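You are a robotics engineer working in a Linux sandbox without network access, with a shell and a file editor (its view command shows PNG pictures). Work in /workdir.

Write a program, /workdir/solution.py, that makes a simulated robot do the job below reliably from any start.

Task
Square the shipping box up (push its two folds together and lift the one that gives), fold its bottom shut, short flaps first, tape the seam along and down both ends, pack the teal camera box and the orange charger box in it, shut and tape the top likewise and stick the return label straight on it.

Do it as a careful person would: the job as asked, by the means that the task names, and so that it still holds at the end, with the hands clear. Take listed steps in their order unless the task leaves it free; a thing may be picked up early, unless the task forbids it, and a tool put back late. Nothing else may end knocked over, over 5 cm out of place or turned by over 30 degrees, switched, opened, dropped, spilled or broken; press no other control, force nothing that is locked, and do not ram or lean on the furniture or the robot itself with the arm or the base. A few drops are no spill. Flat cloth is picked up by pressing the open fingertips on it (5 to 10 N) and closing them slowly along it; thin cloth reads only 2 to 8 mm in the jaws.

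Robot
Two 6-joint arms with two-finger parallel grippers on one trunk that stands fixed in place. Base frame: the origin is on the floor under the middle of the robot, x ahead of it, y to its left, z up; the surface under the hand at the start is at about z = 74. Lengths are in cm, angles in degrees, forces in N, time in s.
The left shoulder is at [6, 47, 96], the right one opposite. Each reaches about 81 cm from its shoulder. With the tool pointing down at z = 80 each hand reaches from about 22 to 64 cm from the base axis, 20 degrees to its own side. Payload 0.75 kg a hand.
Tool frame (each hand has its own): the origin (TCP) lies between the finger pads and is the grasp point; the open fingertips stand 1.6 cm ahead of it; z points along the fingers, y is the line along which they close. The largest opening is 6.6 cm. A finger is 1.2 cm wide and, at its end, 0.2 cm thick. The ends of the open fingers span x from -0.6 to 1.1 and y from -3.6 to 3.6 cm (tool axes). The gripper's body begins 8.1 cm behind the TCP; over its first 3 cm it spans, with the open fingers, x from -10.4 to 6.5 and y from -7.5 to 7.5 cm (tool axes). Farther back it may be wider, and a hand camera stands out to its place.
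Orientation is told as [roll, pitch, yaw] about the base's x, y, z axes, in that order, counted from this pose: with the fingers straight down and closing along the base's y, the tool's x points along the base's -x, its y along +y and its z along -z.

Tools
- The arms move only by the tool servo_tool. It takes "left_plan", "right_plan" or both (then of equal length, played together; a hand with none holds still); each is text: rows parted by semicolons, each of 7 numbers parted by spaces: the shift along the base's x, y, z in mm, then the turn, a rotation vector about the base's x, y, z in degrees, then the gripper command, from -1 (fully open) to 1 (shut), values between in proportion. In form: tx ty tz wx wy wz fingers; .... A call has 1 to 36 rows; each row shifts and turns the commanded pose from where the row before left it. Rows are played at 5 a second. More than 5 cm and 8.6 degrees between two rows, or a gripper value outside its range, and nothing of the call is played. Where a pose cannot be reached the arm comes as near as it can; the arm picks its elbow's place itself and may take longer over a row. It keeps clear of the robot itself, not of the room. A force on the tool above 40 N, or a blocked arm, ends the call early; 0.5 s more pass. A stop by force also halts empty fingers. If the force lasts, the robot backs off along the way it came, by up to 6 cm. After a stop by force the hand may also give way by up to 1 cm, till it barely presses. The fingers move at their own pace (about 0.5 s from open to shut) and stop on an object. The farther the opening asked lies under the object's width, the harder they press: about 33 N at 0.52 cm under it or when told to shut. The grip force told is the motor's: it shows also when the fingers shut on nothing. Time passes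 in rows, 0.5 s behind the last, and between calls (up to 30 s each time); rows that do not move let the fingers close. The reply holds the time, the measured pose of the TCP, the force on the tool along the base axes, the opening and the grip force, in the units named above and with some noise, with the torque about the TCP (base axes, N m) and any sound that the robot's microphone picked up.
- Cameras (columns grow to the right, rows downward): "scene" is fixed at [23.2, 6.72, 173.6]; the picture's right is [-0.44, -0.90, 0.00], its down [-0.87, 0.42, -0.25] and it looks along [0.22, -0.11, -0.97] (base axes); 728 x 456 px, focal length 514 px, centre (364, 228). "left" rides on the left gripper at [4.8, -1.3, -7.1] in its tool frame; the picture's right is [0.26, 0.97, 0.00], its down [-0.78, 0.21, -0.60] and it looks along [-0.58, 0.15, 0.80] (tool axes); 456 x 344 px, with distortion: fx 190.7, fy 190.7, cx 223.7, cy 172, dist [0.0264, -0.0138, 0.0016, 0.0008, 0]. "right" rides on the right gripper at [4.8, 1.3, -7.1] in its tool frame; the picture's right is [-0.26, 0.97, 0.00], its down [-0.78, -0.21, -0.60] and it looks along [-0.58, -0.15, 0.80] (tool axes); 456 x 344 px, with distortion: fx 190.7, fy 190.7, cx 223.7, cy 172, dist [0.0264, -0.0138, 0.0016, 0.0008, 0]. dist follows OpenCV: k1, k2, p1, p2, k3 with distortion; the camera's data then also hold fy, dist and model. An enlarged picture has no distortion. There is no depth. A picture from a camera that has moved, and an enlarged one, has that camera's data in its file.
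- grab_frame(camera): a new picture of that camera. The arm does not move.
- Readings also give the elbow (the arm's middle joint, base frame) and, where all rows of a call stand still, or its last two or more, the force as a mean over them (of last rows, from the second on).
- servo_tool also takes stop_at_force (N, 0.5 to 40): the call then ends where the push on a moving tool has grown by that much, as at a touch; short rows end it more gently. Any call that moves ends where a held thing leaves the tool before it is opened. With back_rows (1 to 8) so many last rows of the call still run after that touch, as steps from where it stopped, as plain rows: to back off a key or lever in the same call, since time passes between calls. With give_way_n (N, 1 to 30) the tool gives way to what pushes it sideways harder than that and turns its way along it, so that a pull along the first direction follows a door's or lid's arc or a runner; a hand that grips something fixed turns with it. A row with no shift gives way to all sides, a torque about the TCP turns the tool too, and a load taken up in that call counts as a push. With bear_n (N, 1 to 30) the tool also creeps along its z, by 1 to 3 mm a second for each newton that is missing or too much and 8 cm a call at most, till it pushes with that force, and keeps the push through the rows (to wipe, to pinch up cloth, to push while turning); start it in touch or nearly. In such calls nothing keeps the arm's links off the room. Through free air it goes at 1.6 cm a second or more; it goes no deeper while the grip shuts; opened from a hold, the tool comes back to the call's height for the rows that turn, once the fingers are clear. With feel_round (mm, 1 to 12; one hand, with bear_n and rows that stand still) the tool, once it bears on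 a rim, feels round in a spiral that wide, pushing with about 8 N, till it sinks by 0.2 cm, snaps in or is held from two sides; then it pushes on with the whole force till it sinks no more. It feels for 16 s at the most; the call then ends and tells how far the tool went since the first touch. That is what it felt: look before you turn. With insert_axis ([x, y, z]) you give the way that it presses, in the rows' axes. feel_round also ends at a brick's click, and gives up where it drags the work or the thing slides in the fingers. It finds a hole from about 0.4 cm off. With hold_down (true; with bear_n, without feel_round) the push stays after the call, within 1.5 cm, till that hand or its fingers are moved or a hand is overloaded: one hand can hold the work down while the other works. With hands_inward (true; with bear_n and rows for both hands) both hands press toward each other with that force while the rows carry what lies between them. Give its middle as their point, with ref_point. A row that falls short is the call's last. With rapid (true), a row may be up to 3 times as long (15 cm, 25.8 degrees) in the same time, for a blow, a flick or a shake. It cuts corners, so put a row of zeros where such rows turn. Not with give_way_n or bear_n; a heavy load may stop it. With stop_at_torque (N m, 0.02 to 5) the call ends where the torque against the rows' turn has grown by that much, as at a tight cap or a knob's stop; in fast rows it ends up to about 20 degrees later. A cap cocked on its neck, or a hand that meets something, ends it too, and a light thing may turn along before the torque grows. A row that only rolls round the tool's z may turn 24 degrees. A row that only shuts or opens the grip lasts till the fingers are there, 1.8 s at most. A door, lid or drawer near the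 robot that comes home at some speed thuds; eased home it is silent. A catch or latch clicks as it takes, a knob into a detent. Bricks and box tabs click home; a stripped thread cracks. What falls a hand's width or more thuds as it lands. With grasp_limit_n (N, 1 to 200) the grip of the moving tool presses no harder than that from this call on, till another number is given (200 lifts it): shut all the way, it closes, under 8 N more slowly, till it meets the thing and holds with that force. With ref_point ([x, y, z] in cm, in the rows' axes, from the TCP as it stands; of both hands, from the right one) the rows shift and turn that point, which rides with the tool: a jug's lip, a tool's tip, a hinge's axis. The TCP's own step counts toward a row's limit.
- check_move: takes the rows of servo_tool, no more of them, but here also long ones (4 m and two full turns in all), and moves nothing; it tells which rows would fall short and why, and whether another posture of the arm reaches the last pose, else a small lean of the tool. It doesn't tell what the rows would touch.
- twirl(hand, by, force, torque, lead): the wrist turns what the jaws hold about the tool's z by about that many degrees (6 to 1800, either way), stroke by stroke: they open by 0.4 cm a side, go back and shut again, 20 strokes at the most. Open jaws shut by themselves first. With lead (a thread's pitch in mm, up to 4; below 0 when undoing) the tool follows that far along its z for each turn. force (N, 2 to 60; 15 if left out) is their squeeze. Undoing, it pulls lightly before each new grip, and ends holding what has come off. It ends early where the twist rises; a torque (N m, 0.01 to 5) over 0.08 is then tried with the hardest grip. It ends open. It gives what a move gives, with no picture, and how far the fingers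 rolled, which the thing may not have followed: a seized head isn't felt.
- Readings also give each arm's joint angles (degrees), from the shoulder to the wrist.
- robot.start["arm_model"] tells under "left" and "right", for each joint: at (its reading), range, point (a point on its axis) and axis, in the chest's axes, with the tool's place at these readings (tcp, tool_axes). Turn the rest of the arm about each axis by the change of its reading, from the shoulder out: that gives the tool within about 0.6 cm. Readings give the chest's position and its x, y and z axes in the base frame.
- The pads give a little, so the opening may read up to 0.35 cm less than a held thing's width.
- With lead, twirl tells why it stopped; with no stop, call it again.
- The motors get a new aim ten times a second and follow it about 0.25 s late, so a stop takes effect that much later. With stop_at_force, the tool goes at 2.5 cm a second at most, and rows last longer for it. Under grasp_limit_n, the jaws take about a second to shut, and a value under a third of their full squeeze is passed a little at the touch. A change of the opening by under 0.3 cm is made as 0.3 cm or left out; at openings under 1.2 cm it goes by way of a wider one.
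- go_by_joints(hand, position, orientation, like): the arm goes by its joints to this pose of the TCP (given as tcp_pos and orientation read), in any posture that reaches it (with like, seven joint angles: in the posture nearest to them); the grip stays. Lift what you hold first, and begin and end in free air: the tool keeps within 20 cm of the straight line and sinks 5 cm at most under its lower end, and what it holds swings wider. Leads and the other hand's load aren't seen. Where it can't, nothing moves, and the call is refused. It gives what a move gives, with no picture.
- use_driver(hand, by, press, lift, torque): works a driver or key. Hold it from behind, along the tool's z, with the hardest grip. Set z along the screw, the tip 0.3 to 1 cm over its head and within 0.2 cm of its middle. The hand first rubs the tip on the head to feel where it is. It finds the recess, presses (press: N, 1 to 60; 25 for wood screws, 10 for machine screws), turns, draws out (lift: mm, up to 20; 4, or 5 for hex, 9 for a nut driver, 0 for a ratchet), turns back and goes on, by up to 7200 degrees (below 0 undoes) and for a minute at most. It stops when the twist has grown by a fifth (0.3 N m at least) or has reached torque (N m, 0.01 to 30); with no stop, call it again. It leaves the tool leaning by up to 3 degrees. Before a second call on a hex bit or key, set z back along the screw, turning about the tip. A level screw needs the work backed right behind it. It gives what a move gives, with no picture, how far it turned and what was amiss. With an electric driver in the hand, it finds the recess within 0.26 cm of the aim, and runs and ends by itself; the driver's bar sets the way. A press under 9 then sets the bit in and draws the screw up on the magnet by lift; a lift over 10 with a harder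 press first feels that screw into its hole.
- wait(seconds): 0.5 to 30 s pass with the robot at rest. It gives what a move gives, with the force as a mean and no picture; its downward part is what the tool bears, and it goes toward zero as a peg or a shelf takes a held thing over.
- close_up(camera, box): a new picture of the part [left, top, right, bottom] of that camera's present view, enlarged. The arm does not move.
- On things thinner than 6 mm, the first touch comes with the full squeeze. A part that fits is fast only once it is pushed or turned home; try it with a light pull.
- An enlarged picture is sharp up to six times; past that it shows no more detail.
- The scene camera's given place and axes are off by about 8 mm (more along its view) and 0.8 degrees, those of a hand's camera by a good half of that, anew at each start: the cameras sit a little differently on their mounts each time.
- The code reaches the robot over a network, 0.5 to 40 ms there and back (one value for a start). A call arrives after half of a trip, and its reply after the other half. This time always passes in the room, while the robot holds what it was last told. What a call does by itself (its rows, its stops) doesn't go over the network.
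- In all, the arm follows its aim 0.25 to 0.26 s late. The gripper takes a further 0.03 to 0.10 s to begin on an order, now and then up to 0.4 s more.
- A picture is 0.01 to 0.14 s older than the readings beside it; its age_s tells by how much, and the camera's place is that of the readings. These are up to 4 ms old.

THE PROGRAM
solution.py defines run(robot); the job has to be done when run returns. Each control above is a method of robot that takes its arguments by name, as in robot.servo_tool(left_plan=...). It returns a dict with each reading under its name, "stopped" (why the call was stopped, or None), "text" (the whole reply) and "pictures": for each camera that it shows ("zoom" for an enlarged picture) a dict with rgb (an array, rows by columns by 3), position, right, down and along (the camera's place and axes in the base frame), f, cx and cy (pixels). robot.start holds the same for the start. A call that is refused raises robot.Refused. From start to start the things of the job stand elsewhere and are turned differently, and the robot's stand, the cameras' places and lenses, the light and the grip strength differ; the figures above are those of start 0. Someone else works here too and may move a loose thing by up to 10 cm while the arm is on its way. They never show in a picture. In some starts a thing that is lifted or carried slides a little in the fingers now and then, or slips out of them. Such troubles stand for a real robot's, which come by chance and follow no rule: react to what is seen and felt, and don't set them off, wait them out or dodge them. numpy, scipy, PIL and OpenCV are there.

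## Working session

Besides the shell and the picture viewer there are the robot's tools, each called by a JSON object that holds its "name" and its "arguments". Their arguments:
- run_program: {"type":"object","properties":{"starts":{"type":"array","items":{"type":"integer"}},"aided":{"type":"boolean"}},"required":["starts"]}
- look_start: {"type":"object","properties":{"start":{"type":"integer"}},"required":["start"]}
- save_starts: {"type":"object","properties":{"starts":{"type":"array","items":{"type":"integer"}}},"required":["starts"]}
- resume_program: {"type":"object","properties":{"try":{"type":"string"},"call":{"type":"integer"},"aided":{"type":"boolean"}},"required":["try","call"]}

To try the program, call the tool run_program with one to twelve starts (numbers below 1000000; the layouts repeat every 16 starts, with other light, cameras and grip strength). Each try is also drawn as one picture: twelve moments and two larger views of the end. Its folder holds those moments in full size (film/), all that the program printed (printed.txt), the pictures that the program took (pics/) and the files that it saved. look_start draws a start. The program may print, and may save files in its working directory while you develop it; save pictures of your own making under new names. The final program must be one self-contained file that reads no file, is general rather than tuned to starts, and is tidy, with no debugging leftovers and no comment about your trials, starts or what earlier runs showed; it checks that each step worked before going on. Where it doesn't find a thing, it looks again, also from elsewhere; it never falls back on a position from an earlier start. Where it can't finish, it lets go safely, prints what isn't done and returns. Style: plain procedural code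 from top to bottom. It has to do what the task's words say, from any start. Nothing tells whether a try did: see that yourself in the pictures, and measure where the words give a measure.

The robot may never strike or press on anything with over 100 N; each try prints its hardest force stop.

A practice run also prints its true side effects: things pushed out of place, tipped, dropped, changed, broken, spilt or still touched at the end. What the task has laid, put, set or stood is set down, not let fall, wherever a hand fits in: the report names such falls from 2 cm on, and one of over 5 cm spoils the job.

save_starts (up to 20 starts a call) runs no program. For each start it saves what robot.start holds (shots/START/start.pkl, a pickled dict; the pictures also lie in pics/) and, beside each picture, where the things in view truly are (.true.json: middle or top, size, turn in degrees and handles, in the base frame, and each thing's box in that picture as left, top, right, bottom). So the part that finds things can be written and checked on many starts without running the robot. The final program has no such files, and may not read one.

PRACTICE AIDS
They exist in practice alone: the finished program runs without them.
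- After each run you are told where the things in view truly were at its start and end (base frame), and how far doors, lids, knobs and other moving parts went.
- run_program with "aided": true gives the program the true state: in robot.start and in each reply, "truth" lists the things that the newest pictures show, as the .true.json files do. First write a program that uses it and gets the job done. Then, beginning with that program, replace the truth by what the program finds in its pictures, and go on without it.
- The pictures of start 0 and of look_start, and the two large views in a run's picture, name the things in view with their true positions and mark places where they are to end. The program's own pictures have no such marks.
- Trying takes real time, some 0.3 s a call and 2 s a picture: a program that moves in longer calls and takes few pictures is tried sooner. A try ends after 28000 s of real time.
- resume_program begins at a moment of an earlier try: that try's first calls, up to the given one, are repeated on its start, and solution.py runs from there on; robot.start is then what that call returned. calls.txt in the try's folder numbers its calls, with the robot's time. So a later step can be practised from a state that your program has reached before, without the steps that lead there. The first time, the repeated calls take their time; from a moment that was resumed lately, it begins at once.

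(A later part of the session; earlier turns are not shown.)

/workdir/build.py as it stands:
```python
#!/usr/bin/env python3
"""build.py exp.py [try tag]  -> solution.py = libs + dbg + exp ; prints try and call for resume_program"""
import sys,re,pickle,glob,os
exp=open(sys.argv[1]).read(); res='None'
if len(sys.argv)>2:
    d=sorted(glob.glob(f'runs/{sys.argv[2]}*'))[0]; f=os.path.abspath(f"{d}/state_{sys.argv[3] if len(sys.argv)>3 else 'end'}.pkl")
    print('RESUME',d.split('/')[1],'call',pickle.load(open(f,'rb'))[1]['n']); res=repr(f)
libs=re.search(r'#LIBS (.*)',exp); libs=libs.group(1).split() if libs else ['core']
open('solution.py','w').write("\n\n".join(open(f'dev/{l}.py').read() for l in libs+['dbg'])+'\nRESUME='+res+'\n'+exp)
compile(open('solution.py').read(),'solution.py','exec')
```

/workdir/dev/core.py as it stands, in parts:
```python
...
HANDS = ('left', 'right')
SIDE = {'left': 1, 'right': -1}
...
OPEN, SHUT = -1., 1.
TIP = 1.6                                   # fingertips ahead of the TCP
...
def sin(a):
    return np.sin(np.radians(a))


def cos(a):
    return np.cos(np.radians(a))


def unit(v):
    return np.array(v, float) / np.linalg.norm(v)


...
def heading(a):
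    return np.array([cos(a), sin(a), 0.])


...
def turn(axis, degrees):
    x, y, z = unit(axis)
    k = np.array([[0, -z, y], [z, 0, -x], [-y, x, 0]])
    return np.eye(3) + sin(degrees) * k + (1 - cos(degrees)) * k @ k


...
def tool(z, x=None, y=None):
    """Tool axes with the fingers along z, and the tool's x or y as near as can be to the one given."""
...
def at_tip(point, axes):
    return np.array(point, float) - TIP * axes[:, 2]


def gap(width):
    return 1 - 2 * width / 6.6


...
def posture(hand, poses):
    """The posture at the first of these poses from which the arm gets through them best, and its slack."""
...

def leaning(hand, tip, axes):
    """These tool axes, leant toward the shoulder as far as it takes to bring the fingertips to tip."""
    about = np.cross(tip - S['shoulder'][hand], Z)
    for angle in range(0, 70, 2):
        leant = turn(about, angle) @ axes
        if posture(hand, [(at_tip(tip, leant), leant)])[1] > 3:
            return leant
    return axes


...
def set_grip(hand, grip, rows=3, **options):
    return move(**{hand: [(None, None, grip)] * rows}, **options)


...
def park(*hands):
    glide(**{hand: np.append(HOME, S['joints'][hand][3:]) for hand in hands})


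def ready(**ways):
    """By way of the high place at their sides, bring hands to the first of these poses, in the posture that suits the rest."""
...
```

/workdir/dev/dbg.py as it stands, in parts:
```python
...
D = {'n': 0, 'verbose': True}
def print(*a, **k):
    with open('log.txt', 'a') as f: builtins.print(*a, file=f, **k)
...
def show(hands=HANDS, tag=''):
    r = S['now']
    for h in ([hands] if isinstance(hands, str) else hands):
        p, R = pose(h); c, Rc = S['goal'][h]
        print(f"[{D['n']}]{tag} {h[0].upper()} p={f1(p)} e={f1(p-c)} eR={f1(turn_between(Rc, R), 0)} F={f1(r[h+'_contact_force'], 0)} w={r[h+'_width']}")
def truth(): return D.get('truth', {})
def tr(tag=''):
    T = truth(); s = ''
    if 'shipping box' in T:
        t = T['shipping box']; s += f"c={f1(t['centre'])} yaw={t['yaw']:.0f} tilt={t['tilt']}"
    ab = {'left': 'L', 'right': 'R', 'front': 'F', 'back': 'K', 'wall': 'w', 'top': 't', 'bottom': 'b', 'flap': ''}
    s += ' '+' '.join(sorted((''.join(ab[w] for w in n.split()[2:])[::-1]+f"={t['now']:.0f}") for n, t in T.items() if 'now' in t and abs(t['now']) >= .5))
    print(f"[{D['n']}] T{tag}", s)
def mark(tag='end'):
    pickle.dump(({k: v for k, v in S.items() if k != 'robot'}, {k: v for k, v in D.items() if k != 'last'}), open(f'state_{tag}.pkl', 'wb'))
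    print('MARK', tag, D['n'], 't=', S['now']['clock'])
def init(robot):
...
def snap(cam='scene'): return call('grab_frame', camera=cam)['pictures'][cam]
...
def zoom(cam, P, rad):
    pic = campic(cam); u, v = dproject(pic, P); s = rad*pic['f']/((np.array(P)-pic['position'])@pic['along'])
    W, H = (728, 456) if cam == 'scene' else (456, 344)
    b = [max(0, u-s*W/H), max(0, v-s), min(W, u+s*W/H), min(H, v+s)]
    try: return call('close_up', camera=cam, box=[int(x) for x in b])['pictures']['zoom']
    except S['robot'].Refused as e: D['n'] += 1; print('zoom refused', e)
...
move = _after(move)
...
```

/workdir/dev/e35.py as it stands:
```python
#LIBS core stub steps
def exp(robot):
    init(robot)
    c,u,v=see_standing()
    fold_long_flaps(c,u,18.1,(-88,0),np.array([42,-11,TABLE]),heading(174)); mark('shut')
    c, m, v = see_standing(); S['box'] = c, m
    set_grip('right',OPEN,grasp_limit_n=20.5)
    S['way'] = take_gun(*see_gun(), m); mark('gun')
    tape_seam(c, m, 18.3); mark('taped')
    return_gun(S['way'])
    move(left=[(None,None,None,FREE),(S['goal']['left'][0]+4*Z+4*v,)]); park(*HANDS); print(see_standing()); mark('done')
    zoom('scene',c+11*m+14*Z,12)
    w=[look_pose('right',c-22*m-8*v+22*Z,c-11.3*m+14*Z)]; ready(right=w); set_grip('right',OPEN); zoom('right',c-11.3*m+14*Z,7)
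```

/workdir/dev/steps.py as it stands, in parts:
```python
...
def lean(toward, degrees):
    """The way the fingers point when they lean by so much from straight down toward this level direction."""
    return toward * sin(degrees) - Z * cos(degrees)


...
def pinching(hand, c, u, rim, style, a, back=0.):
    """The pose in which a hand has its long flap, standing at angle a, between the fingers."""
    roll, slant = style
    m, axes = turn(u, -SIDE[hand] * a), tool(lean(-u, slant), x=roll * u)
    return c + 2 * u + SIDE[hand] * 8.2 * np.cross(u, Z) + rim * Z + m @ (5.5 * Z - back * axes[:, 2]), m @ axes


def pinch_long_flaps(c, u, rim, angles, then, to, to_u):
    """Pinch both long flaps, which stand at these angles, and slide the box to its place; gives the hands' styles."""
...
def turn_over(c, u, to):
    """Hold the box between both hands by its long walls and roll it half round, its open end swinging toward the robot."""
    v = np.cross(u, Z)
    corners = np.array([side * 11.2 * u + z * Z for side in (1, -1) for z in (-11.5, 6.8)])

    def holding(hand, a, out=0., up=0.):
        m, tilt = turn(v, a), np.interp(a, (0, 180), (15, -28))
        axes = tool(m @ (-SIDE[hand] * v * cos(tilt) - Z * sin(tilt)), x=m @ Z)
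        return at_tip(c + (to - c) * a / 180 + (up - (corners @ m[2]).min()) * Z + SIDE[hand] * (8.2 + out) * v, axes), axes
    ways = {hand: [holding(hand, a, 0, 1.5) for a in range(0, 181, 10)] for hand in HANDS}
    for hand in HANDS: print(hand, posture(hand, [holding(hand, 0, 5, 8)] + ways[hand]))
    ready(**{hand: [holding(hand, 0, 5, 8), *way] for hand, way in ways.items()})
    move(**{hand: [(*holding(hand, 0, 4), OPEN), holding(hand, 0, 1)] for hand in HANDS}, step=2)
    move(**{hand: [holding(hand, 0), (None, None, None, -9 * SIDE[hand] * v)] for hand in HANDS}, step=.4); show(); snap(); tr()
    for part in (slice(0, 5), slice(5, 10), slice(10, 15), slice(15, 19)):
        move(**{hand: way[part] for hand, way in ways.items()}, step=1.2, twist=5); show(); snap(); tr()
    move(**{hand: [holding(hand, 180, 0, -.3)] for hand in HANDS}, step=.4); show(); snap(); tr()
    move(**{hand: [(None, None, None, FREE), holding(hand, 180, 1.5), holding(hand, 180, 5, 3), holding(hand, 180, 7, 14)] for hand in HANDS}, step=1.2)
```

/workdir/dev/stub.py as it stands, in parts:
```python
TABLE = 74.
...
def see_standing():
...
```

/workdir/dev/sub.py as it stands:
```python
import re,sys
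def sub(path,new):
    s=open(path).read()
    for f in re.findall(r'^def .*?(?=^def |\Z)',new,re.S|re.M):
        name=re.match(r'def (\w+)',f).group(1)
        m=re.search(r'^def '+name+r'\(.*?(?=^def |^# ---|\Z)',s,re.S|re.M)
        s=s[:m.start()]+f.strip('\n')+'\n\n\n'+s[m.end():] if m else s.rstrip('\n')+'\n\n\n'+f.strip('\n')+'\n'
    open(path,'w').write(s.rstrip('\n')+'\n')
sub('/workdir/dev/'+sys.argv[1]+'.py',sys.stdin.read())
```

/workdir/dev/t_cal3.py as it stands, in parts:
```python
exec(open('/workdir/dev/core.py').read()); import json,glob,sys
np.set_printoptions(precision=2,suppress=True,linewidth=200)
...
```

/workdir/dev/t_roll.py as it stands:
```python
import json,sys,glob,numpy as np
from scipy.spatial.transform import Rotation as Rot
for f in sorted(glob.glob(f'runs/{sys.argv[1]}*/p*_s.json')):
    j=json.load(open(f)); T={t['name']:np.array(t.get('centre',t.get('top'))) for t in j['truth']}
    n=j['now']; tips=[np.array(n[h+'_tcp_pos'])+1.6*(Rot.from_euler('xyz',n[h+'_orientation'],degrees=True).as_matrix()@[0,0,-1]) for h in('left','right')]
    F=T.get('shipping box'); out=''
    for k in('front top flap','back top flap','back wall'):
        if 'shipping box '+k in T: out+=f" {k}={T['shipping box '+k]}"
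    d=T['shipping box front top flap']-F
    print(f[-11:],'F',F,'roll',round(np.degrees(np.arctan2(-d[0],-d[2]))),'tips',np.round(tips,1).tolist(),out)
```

```bash
cd /workdir && python3 - <<'E'
import json,glob,numpy as np
from scipy.spatial.transform import Rotation as Rot
np.set_printoptions(precision=2,suppress=True,linewidth=200)
for run in('088','090'):
  for l in open(glob.glob(f'runs/{run}*/data.jsonl')[0]):
    j=json.loads(l); r=j['r']
    if j['n']<296 or j['n']>322: continue
    s=''
    for h in('left','right'):
        R=Rot.from_euler('xyz',r[h+'_orientation'],degrees=True).as_matrix()@np.diag([-1,1,-1.])
        s+=f" | F={R.T@r[h+'_contact_force']} T={R.T@r[h+'_wrist_torque']} q={np.round(np.delete(r[h+'_joint angles'],2)[3:])}"
    print(j['n'],s)
E
```

```text
296  | F=[ 2.01  7.68 -7.43] T=[-0.29  0.12  0.07] q=[ -78.  -57. -133.] | F=[ 3.54 -6.59 -4.38] T=[ 0.22  0.14 -0.05] q=[ -78.  -71. -152.]
297  | F=[ -0.62   9.01 -16.68] T=[-0.51  0.23  0.08] q=[ -77.  -56. -132.] | F=[ -0.18  -1.66 -13.3 ] T=[ 0.81  0.16 -0.09] q=[ -77.  -70. -152.]
299  | F=[  1.17 -10.3   -1.66] T=[ 0.02 -0.1   0.16] q=[-73. -66. -93.] | F=[ 3.31 -1.12 -8.42] T=[-0.04 -0.25 -0.05] q=[ -76.  -81. -109.]
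301  | F=[ 2.87  3.23 -5.52] T=[-0.28 -0.16  0.06] q=[-55. -67. -61.] | F=[ 4.29 -2.61 -6.98] T=[ 0.2  -0.28 -0.05] q=[-59. -82. -74.]
303  | F=[ 7.54 -3.31 -6.67] T=[-0.35 -0.23 -0.13] q=[-60. -49.  -5.] | F=[ 7.79  8.57 -6.82] T=[-0.15  0.07 -0.06] q=[-58. -62. -19.]
305  | F=[ -2.9   -9.9  -19.34] T=[ 0.29  0.05 -0.15] q=[-91. -49.  56.] | F=[ -8.69  11.04 -27.45] T=[-0.93  0.07  0.24] q=[-80. -56.  36.]
307  | F=[0.62 1.41 0.57] T=[ 0.21 -0.27 -0.07] q=[-90. -50.  55.] | F=[ 1.82 -3.68  1.61] T=[-0.2  -0.18 -0.02] q=[-80. -57.  36.]
304  | F=[ 7.57 -0.68 -4.81] T=[-0.28 -0.24 -0.11] q=[-60. -49.  -5.] | F=[ 7.8   6.85 -6.06] T=[-0.22  0.12 -0.11] q=[-58. -62. -19.]
306  | F=[ 6.95 -0.88 -4.69] T=[-0.27 -0.21 -0.08] q=[-60. -49.  -5.] | F=[ 7.73  6.44 -6.03] T=[-0.26  0.12 -0.11] q=[-58. -62. -19.]
308  | F=[ 8.14  0.25 -5.27] T=[-0.22 -0.16 -0.08] q=[-60. -48.  -5.] | F=[ 7.6   6.08 -5.02] T=[-0.29  0.1  -0.11] q=[-58. -62. -19.]
310  | F=[ 5.92 -2.96 -6.86] T=[-0.14 -0.27 -0.07] q=[-61. -48.  -2.] | F=[ 6.94  5.98 -6.22] T=[-0.06 -0.03 -0.07] q=[-59. -61. -17.]
312  | F=[ 8.17 -2.96 -7.44] T=[-0.1  -0.25 -0.07] q=[-62. -47.   0.] | F=[ 9.98  6.6  -6.06] T=[-0.09 -0.22 -0.13] q=[-59. -60. -14.]
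314  | F=[ 6.26 -4.46 -8.84] T=[ 0.06 -0.22 -0.05] q=[-64. -47.   3.] | F=[ 9.34  5.87 -5.42] T=[-0.06 -0.2  -0.06] q=[-60. -60. -11.]
316  | F=[ 6.01 -4.48 -6.96] T=[ 0.23 -0.28  0.08] q=[-65. -46.   5.] | F=[ 8.05  4.63 -6.32] T=[-0.15 -0.21 -0.1 ] q=[-61. -59.  -9.]
318  | F=[ 4.93 -3.79 -8.08] T=[ 0.2  -0.27  0.08] q=[-66. -46.   8.] | F=[10.36  3.39 -5.45] T=[-0.15 -0.17 -0.1 ] q=[-62. -58.  -6.]
320  | F=[  1.29  -5.5  -11.58] T=[ 0.13 -0.09  0.04] q=[-68. -46.  11.] | F=[ 8.04  3.6  -5.55] T=[-0.15 -0.23 -0.12] q=[-63. -58.  -4.]
322  | F=[ -0.7   -6.38 -16.32] T=[ 0.2  -0.26  0.07] q=[-70. -45.  16.] | F=[  2.1    3.59 -11.54] T=[-0.24 -0.18 -0.15] q=[-64. -57.   0.]
```

```bash
cd /workdir && cat > dev/e38.py <<'E'
#LIBS core stub steps
def exp(robot):
    init(robot)
    c=np.array([43.55,-11.05,74]); u=unit([-1,.07,0]); to=np.array([42,-8,TABLE]); v=np.cross(u,Z)
    corners = np.array([side * 11.2 * u + z * Z for side in (1, -1) for z in (-11.5, 6.8)])
    def holding(hand, a, out=0., up=0.):
        m, tilt = turn(v, a), np.interp(a, (0, 180), (15, -28))
        axes = tool(m @ (-SIDE[hand] * v * cos(tilt) - Z * sin(tilt)), x=m @ Z)
        return at_tip(c + (to - c) * a / 180 + (up - (corners @ m[2]).min()) * Z + SIDE[hand] * (8.2 + out) * v, axes), axes
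    move(**{hand: [(None, None, None, -15 * SIDE[hand] * v)] for hand in HANDS}, step=.4); show()
    move(**{h:[holding(h,a,0,1.) for a in range(0,131,10)] for h in HANDS},step=1.2,twist=5); show(); snap()
    for a in (140,145,150,155,160,170,180):
        move(**{h:[holding(h,a,0,1.)] for h in HANDS},step=1.2,twist=5); show(); snap()
E
python3 build.py dev/e38.py 088 297 && python3 dry.py 3
```

```text
RESUME 088_start3 call 297

dry t= 17
```

{"name": "resume_program", "arguments": {"try": "088_start3", "call": 297, "aided": true}}

```text
start 3: the program ran to its end; ended at 502 s after 18 calls; force stops 0; side effects: parcel is still touched; parcel back is still touched; parcel back top is still touched; picture: runs/091_start3/film.png
truly, at the start (base frame, cm): shipping box middle [41.5, 0.0, 74.2], turned -70.0 degrees; teal camera box middle [47.2, 26.9, 76.1], turned -158.0 degrees; shipping box inside top [37.3, -1.5, 82.3], turned -70.0 degrees; orange charger box middle [33.0, 24.6, 75.7], turned 14.0 degrees; return label middle [61.4, 30.5, 81.5], turned -112.0 degrees; shipping box left bottom flap middle [32.3, -0.1, 74.8], turned to 0.0 degrees (shut 90.0, open 0.0); shipping box front bottom flap middle [32.9, -3.1, 74.2], turned to 0.0 degrees (shut 90.0, open 0.0); shipping box left wall middle [40.5, 2.8, 74.8], turned to 2.0 degrees (shut 90.0, open 0.0); shipping box back bottom flap middle [38.3, -18.2, 75.1], turned to 0.0 degrees (shut 90.0, open 0.0); shipping box back wall middle [46.9, -15.1, 75.1], turned to 178.0 degrees (shut 90.0, open 0.0); shipping box left top flap middle [48.7, 5.8, 74.8], turned to 0.0 degrees (shut 90.0, open 0.0); shipping box front top flap middle [50.1, 3.0, 74.2], turned to 0.0 degrees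 (shut 90.0, open 0.0); shipping box back top flap middle [55.5, -12.0, 75.1], turned to 0.0 degrees (shut 90.0, open 0.0); label feeder middle [63.8, 29.5, 77.7], turned -112.0 degrees
truly, at the end (base frame, cm): shipping box middle [44.3, -16.3, 79.2], turned 176.0 degrees; teal camera box middle [47.1, 27.0, 76.1], turned -159.0 degrees; shipping box inside top [44.9, -8.1, 74.8], turned 176.0 degrees; orange charger box middle [33.0, 24.6, 75.7], turned 14.0 degrees; return label middle [61.4, 30.5, 81.5], turned -112.0 degrees; shipping box front top flap middle [44.3, -16.2, 88.4], turned to 1.5 degrees (shut 90.0, open 0.0); shipping box back top flap middle [45.7, -0.1, 88.4], turned to 1.5 degrees (shut 90.0, open 0.0); shipping box back wall middle [45.8, 0.0, 79.2], turned to 88.8 degrees (shut 90.0, open 0.0); shipping box front bottom flap middle [44.6, -12.2, 74.2], turned to 90.3 degrees (shut 90.0, open 0.0); shipping box back bottom flap middle [45.5, -4.1, 74.2], turned to 90.3 degrees (shut 90.0, open 0.0); shipping box right top flap middle [33.9, -7.4, 88.0], turned to 0.0 degrees (shut 90.0, open 0.0); shipping box right wall middle [33.9, -7.4, 79.2], turned to 91.2 degrees (shut 90.0, open 0.0); shipping box right bottom flap middle [37.9, -7.8, 74.6], turned to 90.7 degrees (shut 90.0, open 0.0); shipping box left top flap middle [56.2, -8.9, 88.0], turned to -0.0 degrees (shut 90.0, open 0.0); shipping box left bottom flap middle [52.1, -8.5, 74.7], turned to 91.9 degrees (shut 90.0, open 0.0); shipping box left wall middle [56.2, -8.9, 79.2], turned to 91.2 degrees (shut 90.0, open 0.0)
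truly, parts that move: shipping box left bottom flap turns from 90 (shut) to 0 (open) degrees: 0 at the start, 0 to 95.1 on the way, 91.9 at the end; shipping box front bottom flap turns from 90 (shut) to 0 (open) degrees: 0 at the start, 0 to 90.4 on the way, 90.3 at the end; shipping box left wall turns from 90 (shut) to 0 (open) degrees: 2 at the start, 2 to 91.2 on the way, 91.2 at the end; shipping box back bottom flap turns from 90 (shut) to 0 (open) degrees: 0 at the start, 0 to 90.5 on the way, 90.3 at the end; shipping box back wall turns from 90 (shut) to 0 (open) degrees: 178 at the start, 88.8 to 178 on the way, 88.8 at the end; shipping box left top flap turns from 90 (shut) to 0 (open) degrees: 0 at the start, 0 to 0 on the way, -0 at the end; shipping box front top flap turns from 90 (shut) to 0 (open) degrees: 0 at the start, 0 to 1.7 on the way, 1.5 at the end; shipping box back top flap turns from 90 (shut) to 0 (open) degrees: 0 at the start, 0 to 2.3 on the way, 1.5 at the end
```

```bash
cd /workdir && ./l 091 150 | head -22; python3 dev/t_roll.py 091 | cut -c1-90
```

```text
== 091_start3
[298] L p=44.9 -0.7 86.7 e=0.7 0.6 0.8 eR=-1 -1 1 F=-9 22 5 w=6.59
[298] R p=43.2 -21.3 86.5 e=0.3 -0.5 0.6 eR=1 -1 -1 F=-7 -16 5 w=6.54
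[300] L p=43.5 1.5 88.8 e=0.7 0.6 0.5 eR=0 -0 1 F=11 4 -7 w=6.6
[300] R p=41.1 -18.6 88.2 e=-0.3 -0.0 -0.0 eR=-1 0 0 F=6 -8 -13 w=6.56
[302] L p=43.3 1.6 88.4 e=0.6 0.6 0.6 eR=0 0 1 F=1 12 -6 w=6.6
[302] R p=40.9 -18.4 87.6 e=-0.4 -0.0 -0.2 eR=-1 0 0 F=-4 -13 -12 w=6.6
[304] L p=43.4 1.6 88.1 e=0.8 0.5 0.7 eR=0 -0 1 F=0 12 -6 w=6.6
[304] R p=41.0 -18.4 87.3 e=-0.3 -0.2 -0.1 eR=-1 -0 0 F=-3 -12 -11 w=6.6
[306] L p=43.2 1.6 87.6 e=0.5 0.4 0.6 eR=1 -1 1 F=-2 13 -3 w=6.58
[306] R p=41.4 -18.3 87.2 e=0.1 -0.2 0.2 eR=-1 -1 0 F=-1 -11 -8 w=6.58
[308] L p=42.9 1.5 87.3 e=0.3 0.3 0.8 eR=0 -1 -0 F=-8 19 4 w=6.58
[308] R p=41.3 -18.3 86.8 e=-0.0 -0.3 0.3 eR=-1 -1 0 F=-6 -13 -1 w=6.58
[310] L p=42.9 1.5 86.7 e=0.3 0.2 0.9 eR=0 -1 -0 F=-9 18 4 w=6.58
[310] R p=41.4 -18.3 86.3 e=0.1 -0.4 0.5 eR=-1 -1 0 F=-9 -15 4 w=6.58
[312] L p=43.3 1.8 85.6 e=0.6 0.3 1.3 eR=-0 -1 0 F=-9 17 7 w=6.57
[312] R p=41.9 -18.2 85.6 e=0.6 -0.4 1.2 eR=0 -1 -1 F=-10 -18 14 w=6.54
[314] L p=43.7 1.9 85.0 e=1.1 0.3 2.4 eR=-1 -1 1 F=-10 24 15 w=6.6
[314] R p=42.2 -18.1 84.9 e=0.9 -0.6 2.4 eR=2 -1 -1 F=-17 -26 25 w=6.6
p301_s.json F [ 43.4 -16.7  86.9] roll 130 tips [[44.4, 0.3, 88.5], [44.6, -19.0, 88.6]]  
p303_s.json F [ 43.1 -16.5  86. ] roll 140 tips [[44.2, 0.4, 88.1], [44.4, -18.7, 87.9]]  
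p305_s.json F [ 43.1 -16.5  85.6] roll 145 tips [[44.3, 0.4, 87.8], [44.5, -18.7, 87.6]]  
p307_s.json F [ 44.4 -16.6  79.6] roll -178 tips [[44.0, 0.4, 87.1], [44.8, -18.6, 87.6]] 
p309_s.json F [ 44.4 -16.5  79.5] roll -179 tips [[43.7, 0.4, 86.8], [44.6, -18.5, 87.1]] 
p311_s.json F [ 44.2 -16.5  79.3] roll -179 tips [[43.6, 0.3, 86.2], [44.6, -18.4, 86.6]] 
p313_s.json F [ 44.2 -16.4  79.2] roll -180 tips [[43.9, 0.6, 85.1], [45.0, -18.1, 85.9]] 
p315_s.json F [ 44.3 -16.3  79.2] roll -180 tips [[44.2, 0.6, 84.5], [45.1, -17.8, 85.3]] 
```

```bash
cd /workdir && sed -i 's/np.interp(a, (0, 180), (15, -28))/np.interp(a, (0, 120, 160, 180), (15, -5, -8, -15))/; s/-15 \* SIDE/-10 * SIDE/' dev/e38.py && python3 build.py dev/e38.py 088 297 && python3 dry.py 3
```

```text
RESUME 088_start3 call 297

dry t= 17
```

{"name": "resume_program", "arguments": {"try": "088_start3", "call": 297, "aided": true}}

```text
start 3: the program ran to its end; ended at 502 s after 18 calls; force stops 0; side effects: parcel is still touched; parcel back is still touched; picture: runs/092_start3/film.png
truly, at the start (base frame, cm): shipping box middle [41.5, 0.0, 74.2], turned -70.0 degrees; teal camera box middle [47.2, 26.9, 76.1], turned -158.0 degrees; shipping box inside top [37.3, -1.5, 82.3], turned -70.0 degrees; orange charger box middle [33.0, 24.6, 75.7], turned 14.0 degrees; return label middle [61.4, 30.5, 81.5], turned -112.0 degrees; shipping box left bottom flap middle [32.3, -0.1, 74.8], turned to 0.0 degrees (shut 90.0, open 0.0); shipping box front bottom flap middle [32.9, -3.1, 74.2], turned to 0.0 degrees (shut 90.0, open 0.0); shipping box left wall middle [40.5, 2.8, 74.8], turned to 2.0 degrees (shut 90.0, open 0.0); shipping box back bottom flap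 middle [38.3, -18.2, 75.1], turned to 0.0 degrees (shut 90.0, open 0.0); shipping box back wall middle [46.9, -15.1, 75.1], turned to 178.0 degrees (shut 90.0, open 0.0); shipping box left top flap middle [48.7, 5.8, 74.8], turned to 0.0 degrees (shut 90.0, open 0.0); shipping box front top flap middle [50.1, 3.0, 74.2], turned to 0.0 degrees (shut 90.0, open 0.0); shipping box back top flap middle [55.5, -12.0, 75.1], turned to 0.0 degrees (shut 90.0, open 0.0); label feeder middle [63.8, 29.5, 77.7], turned -112.0 degrees
truly, at the end (base frame, cm): shipping box middle [42.0, -15.7, 80.6], turned 177.0 degrees; teal camera box middle [47.1, 27.0, 76.1], turned -159.0 degrees; shipping box inside top [42.5, -7.4, 76.4], turned 177.0 degrees; orange charger box middle [33.0, 24.6, 75.7], turned 14.0 degrees; return label middle [61.4, 30.5, 81.5], turned -112.0 degrees; shipping box back wall middle [43.2, 0.6, 81.2], turned to 88.8 degrees (shut 90.0, open 0.0); shipping box front top flap middle [41.9, -16.0, 89.7], turned to 0.6 degrees (shut 90.0, open 0.0); shipping box back top flap middle [43.1, 0.2, 90.3], turned to 1.0 degrees (shut 90.0, open 0.0); shipping box back bottom flap middle [43.1, -3.2, 76.0], turned to 90.3 degrees (shut 90.0, open 0.0); shipping box front bottom flap middle [42.3, -11.4, 75.7], turned to 90.3 degrees (shut 90.0, open 0.0); shipping box left bottom flap middle [49.8, -7.7, 76.4], turned to 91.9 degrees (shut 90.0, open 0.0); shipping box right bottom flap middle [35.6, -7.0, 76.2], turned to 90.7 degrees (shut 90.0, open 0.0); shipping box right wall middle [31.4, -6.9, 80.7], turned to 91.2 degrees (shut 90.0, open 0.0); shipping box left wall middle [53.8, -8.1, 81.0], turned to 91.2 degrees (shut 90.0, open 0.0); shipping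 box right top flap middle [31.3, -7.2, 89.5], turned to 0.0 degrees (shut 90.0, open 0.0); shipping box left top flap middle [53.6, -8.5, 89.8], turned to 0.0 degrees (shut 90.0, open 0.0)
truly, parts that move: shipping box left bottom flap turns from 90 (shut) to 0 (open) degrees: 0 at the start, 0 to 95.1 on the way, 91.9 at the end; shipping box front bottom flap turns from 90 (shut) to 0 (open) degrees: 0 at the start, 0 to 90.4 on the way, 90.3 at the end; shipping box left wall turns from 90 (shut) to 0 (open) degrees: 2 at the start, 2 to 91.2 on the way, 91.2 at the end; shipping box back bottom flap turns from 90 (shut) to 0 (open) degrees: 0 at the start, 0 to 90.5 on the way, 90.3 at the end; shipping box back wall turns from 90 (shut) to 0 (open) degrees: 178 at the start, 88.8 to 178 on the way, 88.8 at the end; shipping box left top flap turns from 90 (shut) to 0 (open) degrees: 0 at the start, 0 to 0 on the way, 0 at the end; shipping box front top flap turns from 90 (shut) to 0 (open) degrees: 0 at the start, 0 to 0.6 on the way, 0.6 at the end; shipping box back top flap turns from 90 (shut) to 0 (open) degrees: 0 at the start, 0 to 1.3 on the way, 1 at the end
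```

```bash
cd /workdir && ./l 092 150 | tail -8; python3 dev/t_roll.py 092 | cut -c1-90
```

```text
[308] L p=43.7 2.0 87.0 e=0.9 0.6 0.9 eR=0 -1 1 F=-6 12 5 w=6.6
[308] R p=41.1 -18.1 86.5 e=-0.4 0.0 0.4 eR=-1 -1 1 F=-8 -10 4 w=6.6
[310] L p=43.7 2.0 86.2 e=0.9 0.6 0.8 eR=0 -1 1 F=-7 12 6 w=6.6
[310] R p=41.0 -18.1 85.8 e=-0.4 -0.0 0.4 eR=-1 -1 1 F=-10 -10 5 w=6.6
[312] L p=43.7 2.2 84.9 e=1.0 0.6 0.9 eR=-0 -1 1 F=-7 12 5 w=6.6
[312] R p=41.0 -17.9 84.3 e=-0.3 0.0 0.3 eR=-1 -1 1 F=-10 -10 5 w=6.6
[314] L p=43.7 2.4 83.1 e=1.0 0.7 0.8 eR=0 -1 1 F=-6 14 5 w=6.6
[314] R p=41.0 -17.7 82.6 e=-0.3 0.0 0.4 eR=-1 -1 1 F=-10 -11 4 w=6.6
p301_s.json F [ 43.4 -16.8  86.8] roll 130 tips [[44.3, 0.1, 88.5], [44.8, -19.0, 88.5]]  
p303_s.json F [ 42.9 -16.5  86.2] roll 140 tips [[44.3, 0.4, 87.9], [44.5, -18.6, 88.1]]  
p305_s.json F [ 42.9 -16.4  86. ] roll 144 tips [[44.4, 0.5, 87.7], [44.5, -18.4, 88.0]]  
p307_s.json F [ 42.9 -16.3  85.5] roll 149 tips [[44.4, 0.7, 87.4], [44.5, -18.3, 87.7]]  
p309_s.json F [ 42.8 -16.2  84.9] roll 154 tips [[44.4, 0.7, 87.0], [44.6, -18.2, 87.1]]  
p311_s.json F [ 42.6 -16.1  84.2] roll 159 tips [[44.4, 0.7, 86.2], [44.5, -18.2, 86.4]]  
p313_s.json F [ 42.3 -15.9  82.4] roll 169 tips [[44.3, 0.9, 84.7], [44.4, -17.9, 84.8]]  
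p315_s.json F [ 42.  -15.7  80.6] roll 179 tips [[44.3, 1.1, 82.8], [44.3, -17.5, 83.1]]  
```

```bash
cd /workdir && sed -i 's/np.interp(a, (0, 180), (15, -28))/np.interp(a, (0, 180), (13, -13))/; s/holding(hand, a, 0, 1.5) for a in range(0, 181, 10)/holding(hand, a, 0, .8) for a in range(0, 181, 10)/; s/(None, None, None, -9 \* SIDE\[hand\] \* v)\] for hand in HANDS}, step=.4)/(None, None, None, -10 * SIDE[hand] * v)] for hand in HANDS}, step=.4)/; s/holding(hand, 180, 0, -.3)/holding(hand, 180, 0, -.7)/' dev/steps.py && python3 dev/sub.py steps <<'E'
def spread_long_flaps(c, u, rim, to, to_u):
    """Slide the box to its place and bend both long flaps outward, so that a hand fits in between them."""
    styles = pinch_long_flaps(c, u, rim, (0, 0), (-62, -62), to, to_u)
    at = lambda hand, a, back=0.: pinching(hand, to, to_u, rim, styles[hand], a, back)
    move(**{hand: [at(hand, a) for a in (-15, -30, -45, -62, -45, -33)] for hand in HANDS}, step=.6, twist=4); show(); snap(); tr()
    move(**{hand: [(None, None, gap(4.5))] * 3 + [at(hand, -33, 7)] for hand in HANDS}, step=2)


def holding_item(place, along, height, up=0.):
    """The left hand's pose on a small box that stands at this place, with the hand's camera toward along."""
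    axes = tool(lean(-along, 14), x=along)
    return place + (height - .3 + up) * Z, axes


def pack(name, c, u, slot):
    v, height = np.cross(u, Z), SIZE[name][2]
    place, along = see_item(name)
    at = lambda s, up: holding_item(c + s * u - v + .7 * Z, v, height, up)

    def carried(pos, axes):
        return pos, leaning('left', pos + TIP * axes[:, 2], axes, 12)
    drop = [carried(*at(slot / 2, 19)), carried(*at(slot / 2, 12)), at(slot / 2, 5), at(slot, 5), at(slot, 0)]
    ways = [[holding_item(place, side * along, height, up) for up in (12, 0, 19)] + drop for side in (1, -1)]
    way = max(ways, key=lambda way: posture('left', way)[1]); print([posture('left', way)[1] for way in ways])
    ready(left=way)
    move(left=[(None, None, OPEN), (way[1][0] + 3 * Z,)], step=2)
    move(left=way[1:2], step=.8)
    set_grip('left', SHUT, 4); show('left')
    move(left=way[2:4], step=2, twist=6); show('left'); snap(); tr()
    move(left=way[4:7], step=1.2); show('left'); snap(); tr()
    move(left=[way[7], (way[7][0] - .3 * Z,)], step=.5); show('left'); snap(); tr(); print(truth().get(name))
    set_grip('left', gap(5.8))
    move(left=way[6:2:-1], step=1.5); snap(); tr(); print(truth().get(name))
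E
python3 - <<'E'
s=open('/workdir/dev/core.py').read()
s=s.replace("def leaning(hand, tip, axes):","def leaning(hand, tip, axes, spare=3):").replace("if posture(hand, [(at_tip(tip, leant), leant)])[1] > 3:","if posture(hand, [(at_tip(tip, leant), leant)])[1] > spare:")
open('/workdir/dev/core.py','w').write(s)
E
cat >> dev/stub.py <<'E'
SIZE = {'teal camera box': (11.5, 5, 4.2), 'orange charger box': (9, 5, 3.4)}
def see_item(name):
    snap(); t = D['all'][name]
    return np.array([*t['centre'][:2], TABLE]), heading(t['yaw'])
E
cat > dev/e37.py <<'E'
#LIBS core stub steps
def exp(robot):
    init(robot)
    c, u, v = see_standing()
    turn_over(c, u, np.array([42,-8,TABLE])); park(*HANDS); mark('over')
    c, u, v = see_standing()
    spread_long_flaps(c,u,10.3,np.array([42,3,TABLE]),heading(180)); park(*HANDS); mark('spread')
    c, u, v = see_standing(); print(c,u)
    pack('orange charger box',c,u,-3.5); park('left'); mark('orange')
    c, u, v = see_standing()
    pack('teal camera box',c,u,3.4); park('left'); see_standing(); mark('packed'); zoom('scene',c+5*Z,14)
E
python3 - <<'E'
s=open('/workdir/dry.py').read()
a=s.index("SS=["); b=s.index("r=R();")
s=s[:a]+"SS=eval(os.environ.get('SS','[(42,-11,174)]')); ns['see_standing']=lambda:(lambda x,y,h:(np.array([x,y,74.]),ns['heading'](h),ns['heading'](h-90)))(*(SS.pop(0) if len(SS)>1 else SS[-1]))\n"+s[b:]
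open('/workdir/dry.py','w').write(s)
E
python3 build.py dev/e37.py 087 done && SS='[(43.5,-11,176),(42,-8,176),(42,3,180)]' python3 dry.py 3
```

```text
RESUME 087_start3 call 287
left (array([  30.87,   36.54,   90.81,  -84.2 ,  -60.88, -125.73]), np.float64(16.07584115595833))
right (array([   2.96,   21.29,  120.06,  -92.86,  -75.56, -140.2 ]), np.float64(20.9070195733332))
MARK over 309 t= 41.40000000000004
left [-23, -23, 21, -67]
right [-39, -94, 17, -64]
  !![316] left other arm 3.3
  !![316] right other arm 1.7
  !![317] left other arm 1.7
  !![317] right other arm 1.7
  !![318] left other arm 2.3
  !![318] right other arm 2.3
  !![320] left other arm 2.7
  !![320] right other arm 2.1
  !![322] left other arm 3.0
MARK spread 325 t= 75.90000000000039
{'name': 'orange charger box', 'centre': [33.0, 24.6, 75.7], 'size': [9.0, 5.0, 3.4], 'yaw': 14.0, 'tilt': 0, 'foot_top_z': [74.0, 77.4]}
{'name': 'orange charger box', 'centre': [33.0, 24.6, 75.7], 'size': [9.0, 5.0, 3.4], 'yaw': 14.0, 'tilt': 0, 'foot_top_z': [74.0, 77.4]}
MARK orange 341 t= 106.60000000000075
{'name': 'teal camera box', 'centre': [47.1, 27.0, 76.1], 'size': [11.5, 5.0, 4.2], 'yaw': -159.0, 'tilt': 0, 'foot_top_z': [74.0, 78.2]}
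{'name': 'teal camera box', 'centre': [47.1, 27.0, 76.1], 'size': [11.5, 5.0, 4.2], 'yaw': -159.0, 'tilt': 0, 'foot_top_z': [74.0, 78.2]}
MARK packed 357 t= 135.90000000000066

dry t= 136
```

```bash
cd /workdir && sed -i 's/return c + 2 \* u + SIDE\[hand\] \* 8.2/return c + (3 + 3.5 * SIDE[hand]) * u + SIDE[hand] * 8.2/; s/print(\[posture(.left., way)\[1\] for way in ways\])/print(name, f1([posture("left", way)[1] for way in ways]))/' dev/steps.py && python3 build.py dev/e37.py 087 done && SS='[(43.5,-11,176),(42,-8,176),(42,3,180)]' python3 dry.py 3 | grep -v name; python3 build.py dev/e35.py 052 138 && SS='[(42,-7,160),(42,-11,174)]' python3 dry.py 3 | head -8
```

```text
RESUME 087_start3 call 287
left (array([  30.87,   36.54,   90.81,  -84.2 ,  -60.88, -125.73]), np.float64(16.07584115595833))
right (array([   2.96,   21.29,  120.06,  -92.86,  -75.56, -140.2 ]), np.float64(20.9070195733332))
MARK over 309 t= 41.40000000000004
left [30, 16, 15, -73]
right [-34, -90, 19, -60]
MARK spread 325 t= 76.10000000000039
orange charger box 13.7 13.7
MARK orange 341 t= 108.80000000000078
teal camera box 24.4 24.4
MARK packed 357 t= 138.10000000000053

dry t= 138
RESUME 052_start3 call 138
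left [-34, -34, 23, -12]
right [30, 30, 15, 15]
MARK right 163 t= 44.100000000000065
MARK left 175 t= 75.10000000000045
MARK shut 178 t= 81.30000000000052
MARK gun 195 t= 108.6000000000008
MARK beside 196 t= 113.30000000000086
MARK aside 219 t= 135.70000000000064
```

```bash
cd /workdir && python3 build.py dev/e37.py 087 done
```

```text
RESUME 087_start3 call 287
```

{"name": "resume_program", "arguments": {"try": "087_start3", "call": 287, "aided": true}}

```text
start 3: the program ran to its end; ended at 612 s after 76 calls; force stops 0; side effects: none; picture: runs/093_start3/film.png
truly, at the start (base frame, cm): shipping box middle [41.5, 0.0, 74.2], turned -70.0 degrees; teal camera box middle [47.2, 26.9, 76.1], turned -158.0 degrees; shipping box inside top [37.3, -1.5, 82.3], turned -70.0 degrees; orange charger box middle [33.0, 24.6, 75.7], turned 14.0 degrees; return label middle [61.4, 30.5, 81.5], turned -112.0 degrees; shipping box left bottom flap middle [32.3, -0.1, 74.8], turned to 0.0 degrees (shut 90.0, open 0.0); shipping box front bottom flap middle [32.9, -3.1, 74.2], turned to 0.0 degrees (shut 90.0, open 0.0); shipping box left wall middle [40.5, 2.8, 74.8], turned to 2.0 degrees (shut 90.0, open 0.0); shipping box back bottom flap middle [38.3, -18.2, 75.1], turned to 0.0 degrees (shut 90.0, open 0.0); shipping box back wall middle [46.9, -15.1, 75.1], turned to 178.0 degrees (shut 90.0, open 0.0); shipping box left top flap middle [48.7, 5.8, 74.8], turned to 0.0 degrees (shut 90.0, open 0.0); shipping box front top flap middle [50.1, 3.0, 74.2], turned to 0.0 degrees (shut 90.0, open 0.0); shipping box back top flap middle [55.5, -12.0, 75.1], turned to 0.0 degrees (shut 90.0, open 0.0); label feeder middle [63.8, 29.5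, 77.7], turned -112.0 degrees
truly, at the end (base frame, cm): shipping box middle [41.9, -5.3, 79.2], turned 180.0 degrees; teal camera box middle [38.3, 2.8, 76.8], turned -90.0 degrees; shipping box inside top [42.0, 2.9, 74.8], turned 180.0 degrees; orange charger box middle [44.9, 2.8, 76.4], turned 90.0 degrees; return label middle [61.4, 30.5, 81.5], turned -112.0 degrees; shipping box back top flap middle [42.4, 12.8, 88.0], turned to -25.8 degrees (shut 90.0, open 0.0); shipping box right top flap middle [30.9, 3.0, 88.0], turned to 0.0 degrees (shut 90.0, open 0.0); shipping box back wall middle [42.4, 11.1, 79.2], turned to 88.8 degrees (shut 90.0, open 0.0); shipping box front top flap middle [41.9, -7.0, 88.0], turned to -24.2 degrees (shut 90.0, open 0.0); shipping box left top flap middle [53.4, 2.8, 88.0], turned to -0.5 degrees (shut 90.0, open 0.0); label feeder middle [63.8, 29.5, 77.7], turned -112.0 degrees
truly, parts that move: shipping box left bottom flap turns from 90 (shut) to 0 (open) degrees: 0 at the start, 0 to 95.1 on the way, 90 at the end; shipping box front bottom flap turns from 90 (shut) to 0 (open) degrees: 0 at the start, 0 to 90.4 on the way, 90.3 at the end; shipping box left wall turns from 90 (shut) to 0 (open) degrees: 2 at the start, 2 to 91.2 on the way, 91.2 at the end; shipping box back bottom flap turns from 90 (shut) to 0 (open) degrees: 0 at the start, 0 to 90.5 on the way, 90.2 at the end; shipping box back wall turns from 90 (shut) to 0 (open) degrees: 178 at the start, 88.8 to 178 on the way, 88.8 at the end; shipping box left top flap turns from 90 (shut) to 0 (open) degrees: 0 at the start, -0.5 to 0 on the way, -0.5 at the end; shipping box front top flap turns from 90 (shut) to 0 (open) degrees: 0 at the start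, -32.6 to 0.7 on the way, -24.2 at the end; shipping box back top flap turns from 90 (shut) to 0 (open) degrees: 0 at the start, -34 to 1.8 on the way, -25.8 at the end
```

```bash
cd /workdir && ./l 093 150 | tail -n +12; ls runs/093*/p*png | wc -l
```

```text
[301] R p=41.9 -19.5 86.3 e=-0.1 -0.2 0.3 eR=-0 0 -1 F=-3 -9 4 w=6.56
[302] T c=44.1 -17.6 86.3 yaw=-38 tilt=90 bF=90 bK=90 tF=1 tK=1 wK=89 wL=91 wR=91
[303] L p=43.6 1.6 87.8 e=0.7 0.6 0.4 eR=-0 -0 1 F=10 2 -7 w=6.6
[303] R p=41.2 -18.4 87.1 e=-0.4 -0.0 -0.3 eR=-1 0 0 F=4 -7 -13 w=6.6
[304] T c=43.1 -16.5 85.7 yaw=177 tilt=88 bF=90 bK=90 bL=93 bR=91 tF=1 tK=1 wK=89 wL=91 wR=91
[305] L p=43.7 2.5 82.8 e=1.0 0.8 0.9 eR=0 -0 1 F=-7 13 5 w=6.6
[305] R p=41.0 -17.6 82.3 e=-0.3 0.2 0.4 eR=-1 -1 1 F=-10 -11 4 w=6.6
[306] T c=41.9 -15.5 80.2 yaw=177 tilt=87 bF=90 bK=90 bL=92 bR=91 tF=1 tK=1 wK=89 wL=91 wR=91
[307] L p=43.8 2.7 81.3 e=1.1 0.9 0.9 eR=-0 -1 1 F=-7 16 7 w=6.57
[307] R p=41.1 -17.4 81.3 e=-0.2 0.3 0.9 eR=-0 -1 1 F=-8 -11 10 w=6.6
[308] T c=42.0 -15.5 79.2 yaw=177 tilt=89 bF=90 bK=90 bL=92 bR=91 tF=1 tK=1 wK=89 wL=91 wR=91
MARK over 310 t= 506.7
[311] T c=41.9 -15.7 79.2 yaw=177 tilt=90 tF=1
left [30, 16, 15, -73]
right [-34, -90, 19, -60]
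[320] L p=36.4 1.0 90.1 e=0.1 0.1 0.3 eR=-0 -0 0 F=-0 -1 5 w=0.24
[320] R p=42.3 -16.0 90.0 e=-0.1 -0.2 0.2 eR=-0 -0 -0 F=-0 2 3 w=0.26
[321] T c=41.7 -15.7 79.2 yaw=177 tilt=90 bF=90 bK=90 bL=92 bR=91 tF=-1 wK=89 wL=91 wR=91
[322] L p=35.5 11.1 90.0 e=-0.0 -0.1 0.2 eR=-1 -0 0 F=3 -6 6 w=0.24
[322] R p=42.4 -5.5 90.2 e=-0.1 -0.3 0.4 eR=-0 -0 -0 F=-1 -3 5 w=0.26
[323] T c=41.8 -5.3 79.5 yaw=180 tilt=91 bF=90 bK=90 bL=92 bR=90 tK=0 wK=89 wL=91 wR=91
[324] L p=35.6 14.4 89.1 e=0.1 0.2 0.2 eR=-3 0 0 F=1 2 -2 w=0.25
[324] R p=42.3 -8.2 89.5 e=-0.2 -0.0 0.6 eR=0 -0 -0 F=-8 -6 1 w=0.28
[325] T c=41.8 -5.2 79.6 yaw=180 tilt=91 bF=90 bK=90 bL=92 bR=90 tF=-33 tK=-34 wK=89 wL=91 wR=91
MARK spread 327 t= 545.3
[328] T c=41.8 -5.3 79.2 yaw=180 tilt=90 tF=-24
[41.8   2.85 74.  ] [-1.  0.  0.]
orange charger box 13.8 13.8
[334] L p=32.7 24.9 77.0 e=-0.3 0.3 -0.1 eR=3 1 1 F=4 -2 5 w=4.87
[335] L p=43.3 2.2 96.8 e=-0.2 0.3 0.0 eR=0 3 1 F=-14 16 -4 w=4.86
[336] T c=41.8 -5.3 79.2 yaw=180 tilt=90 bF=90 bK=90 bL=92 bR=90 tF=-24 tK=-26 wK=89 wR=91
[337] L p=45.4 2.3 82.9 e=0.1 0.5 0.1 eR=-0 3 1 F=-15 14 0 w=4.86
[338] T c=41.8 -5.3 79.2 yaw=180 tilt=90 bF=90 bK=90 bL=92 bR=90 tF=-24 tK=-26 wK=89 wL=91 wR=91
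[339] L p=45.3 2.3 77.8 e=0.0 0.4 0.3 eR=0 3 1 F=-7 7 8 w=4.86
[340] T c=41.9 -5.3 79.2 yaw=180 tilt=90 bF=90 bK=90 bL=90 bR=90 tF=-24 tK=-26 tL=-0 wK=89 wL=91 wR=91
{'name': 'orange charger box', 'centre': [45.1, 2.8, 76.4], 'size': [9.0, 5.0, 3.4], 'yaw': 90.0, 'tilt': 1, 'foot_top_z': [74.7, 78.2]}
[343] T c=41.9 -5.3 79.2 yaw=180 tilt=90 bF=90 bK=90 bL=90 bR=90 tF=-24 tK=-26 tL=-0 wK=89 wR=91
{'name': 'orange charger box', 'centre': [44.9, 2.8, 76.4], 'size': [9.0, 5.0, 3.4], 'yaw': 90.0, 'tilt': 8, 'foot_top_z': [74.4, 78.4]}
MARK orange 344 t= 579.7
[345] T c=41.9 -5.3 79.2 yaw=180 tilt=90 tF=-24 tK=-26 wK=89
teal camera box 24.0 24.0
[351] L p=46.8 27.3 77.8 e=-0.3 0.3 -0.1 eR=3 1 1 F=6 -3 6 w=4.96
[352] L p=40.0 2.2 97.6 e=-0.4 0.3 0.0 eR=1 3 1 F=-13 14 -5 w=4.96
[353] T c=41.9 -5.3 79.2 yaw=180 tilt=90 bF=90 bK=90 bL=90 bR=90 tF=-24 tK=-26 tL=-0 wK=89 wL=91 wR=91
[354] L p=38.4 2.5 82.6 e=-0.3 0.6 -1.0 eR=1 4 1 F=13 -15 -4 w=4.96
[355] T c=41.9 -5.3 79.2 yaw=180 tilt=90 bF=90 bK=90 bL=90 bR=90 tF=-24 tK=-26 tL=-0 wK=89 wL=91 wR=91
[356] L p=38.6 2.2 78.7 e=-0.2 0.3 0.4 eR=-0 3 0 F=-1 2 9 w=4.96
[357] T c=41.9 -5.3 79.2 yaw=180 tilt=90 bF=90 bK=90 bL=90 bR=90 tF=-24 tK=-26 tL=-0 wK=89 wL=91 wR=91
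{'name': 'teal camera box', 'centre': [38.3, 2.7, 76.8], 'size': [11.5, 5.0, 4.2], 'yaw': -90.0, 'tilt': 0, 'foot_top_z': [74.7, 78.9]}
[360] T c=41.9 -5.3 79.2 yaw=180 tilt=90 bF=90 bK=90 bL=90 bR=90 tF=-24 tK=-26 tL=-0 wK=89 wL=91 wR=91
{'name': 'teal camera box', 'centre': [38.3, 2.8, 76.8], 'size': [11.5, 5.0, 4.2], 'yaw': -90.0, 'tilt': 0, 'foot_top_z': [74.7, 78.9]}
[362] T c=41.9 -5.3 79.2 yaw=180 tilt=90 tF=-24 tK=-26 tL=-0 wK=89
MARK packed 362 t= 611.8
25
```

```bash
cd /workdir && ./crop 093 230,130,530,370 1.4 3 336 340 353 357 362; python3 - <<'E'
import cv2,glob,numpy as np
m=cv2.imread('/workdir/pics/m.png'); z=cv2.imread(glob.glob('/workdir/runs/093*/p*_zs.png')[0]); h,w=m.shape[0]//2,m.shape[1]//3
m[h:,2*w:]=cv2.resize(z,(m.shape[1]-2*w,m.shape[0]-h)); cv2.imwrite('/workdir/pics/m.png',m)
E
```

```text
(no output)
```

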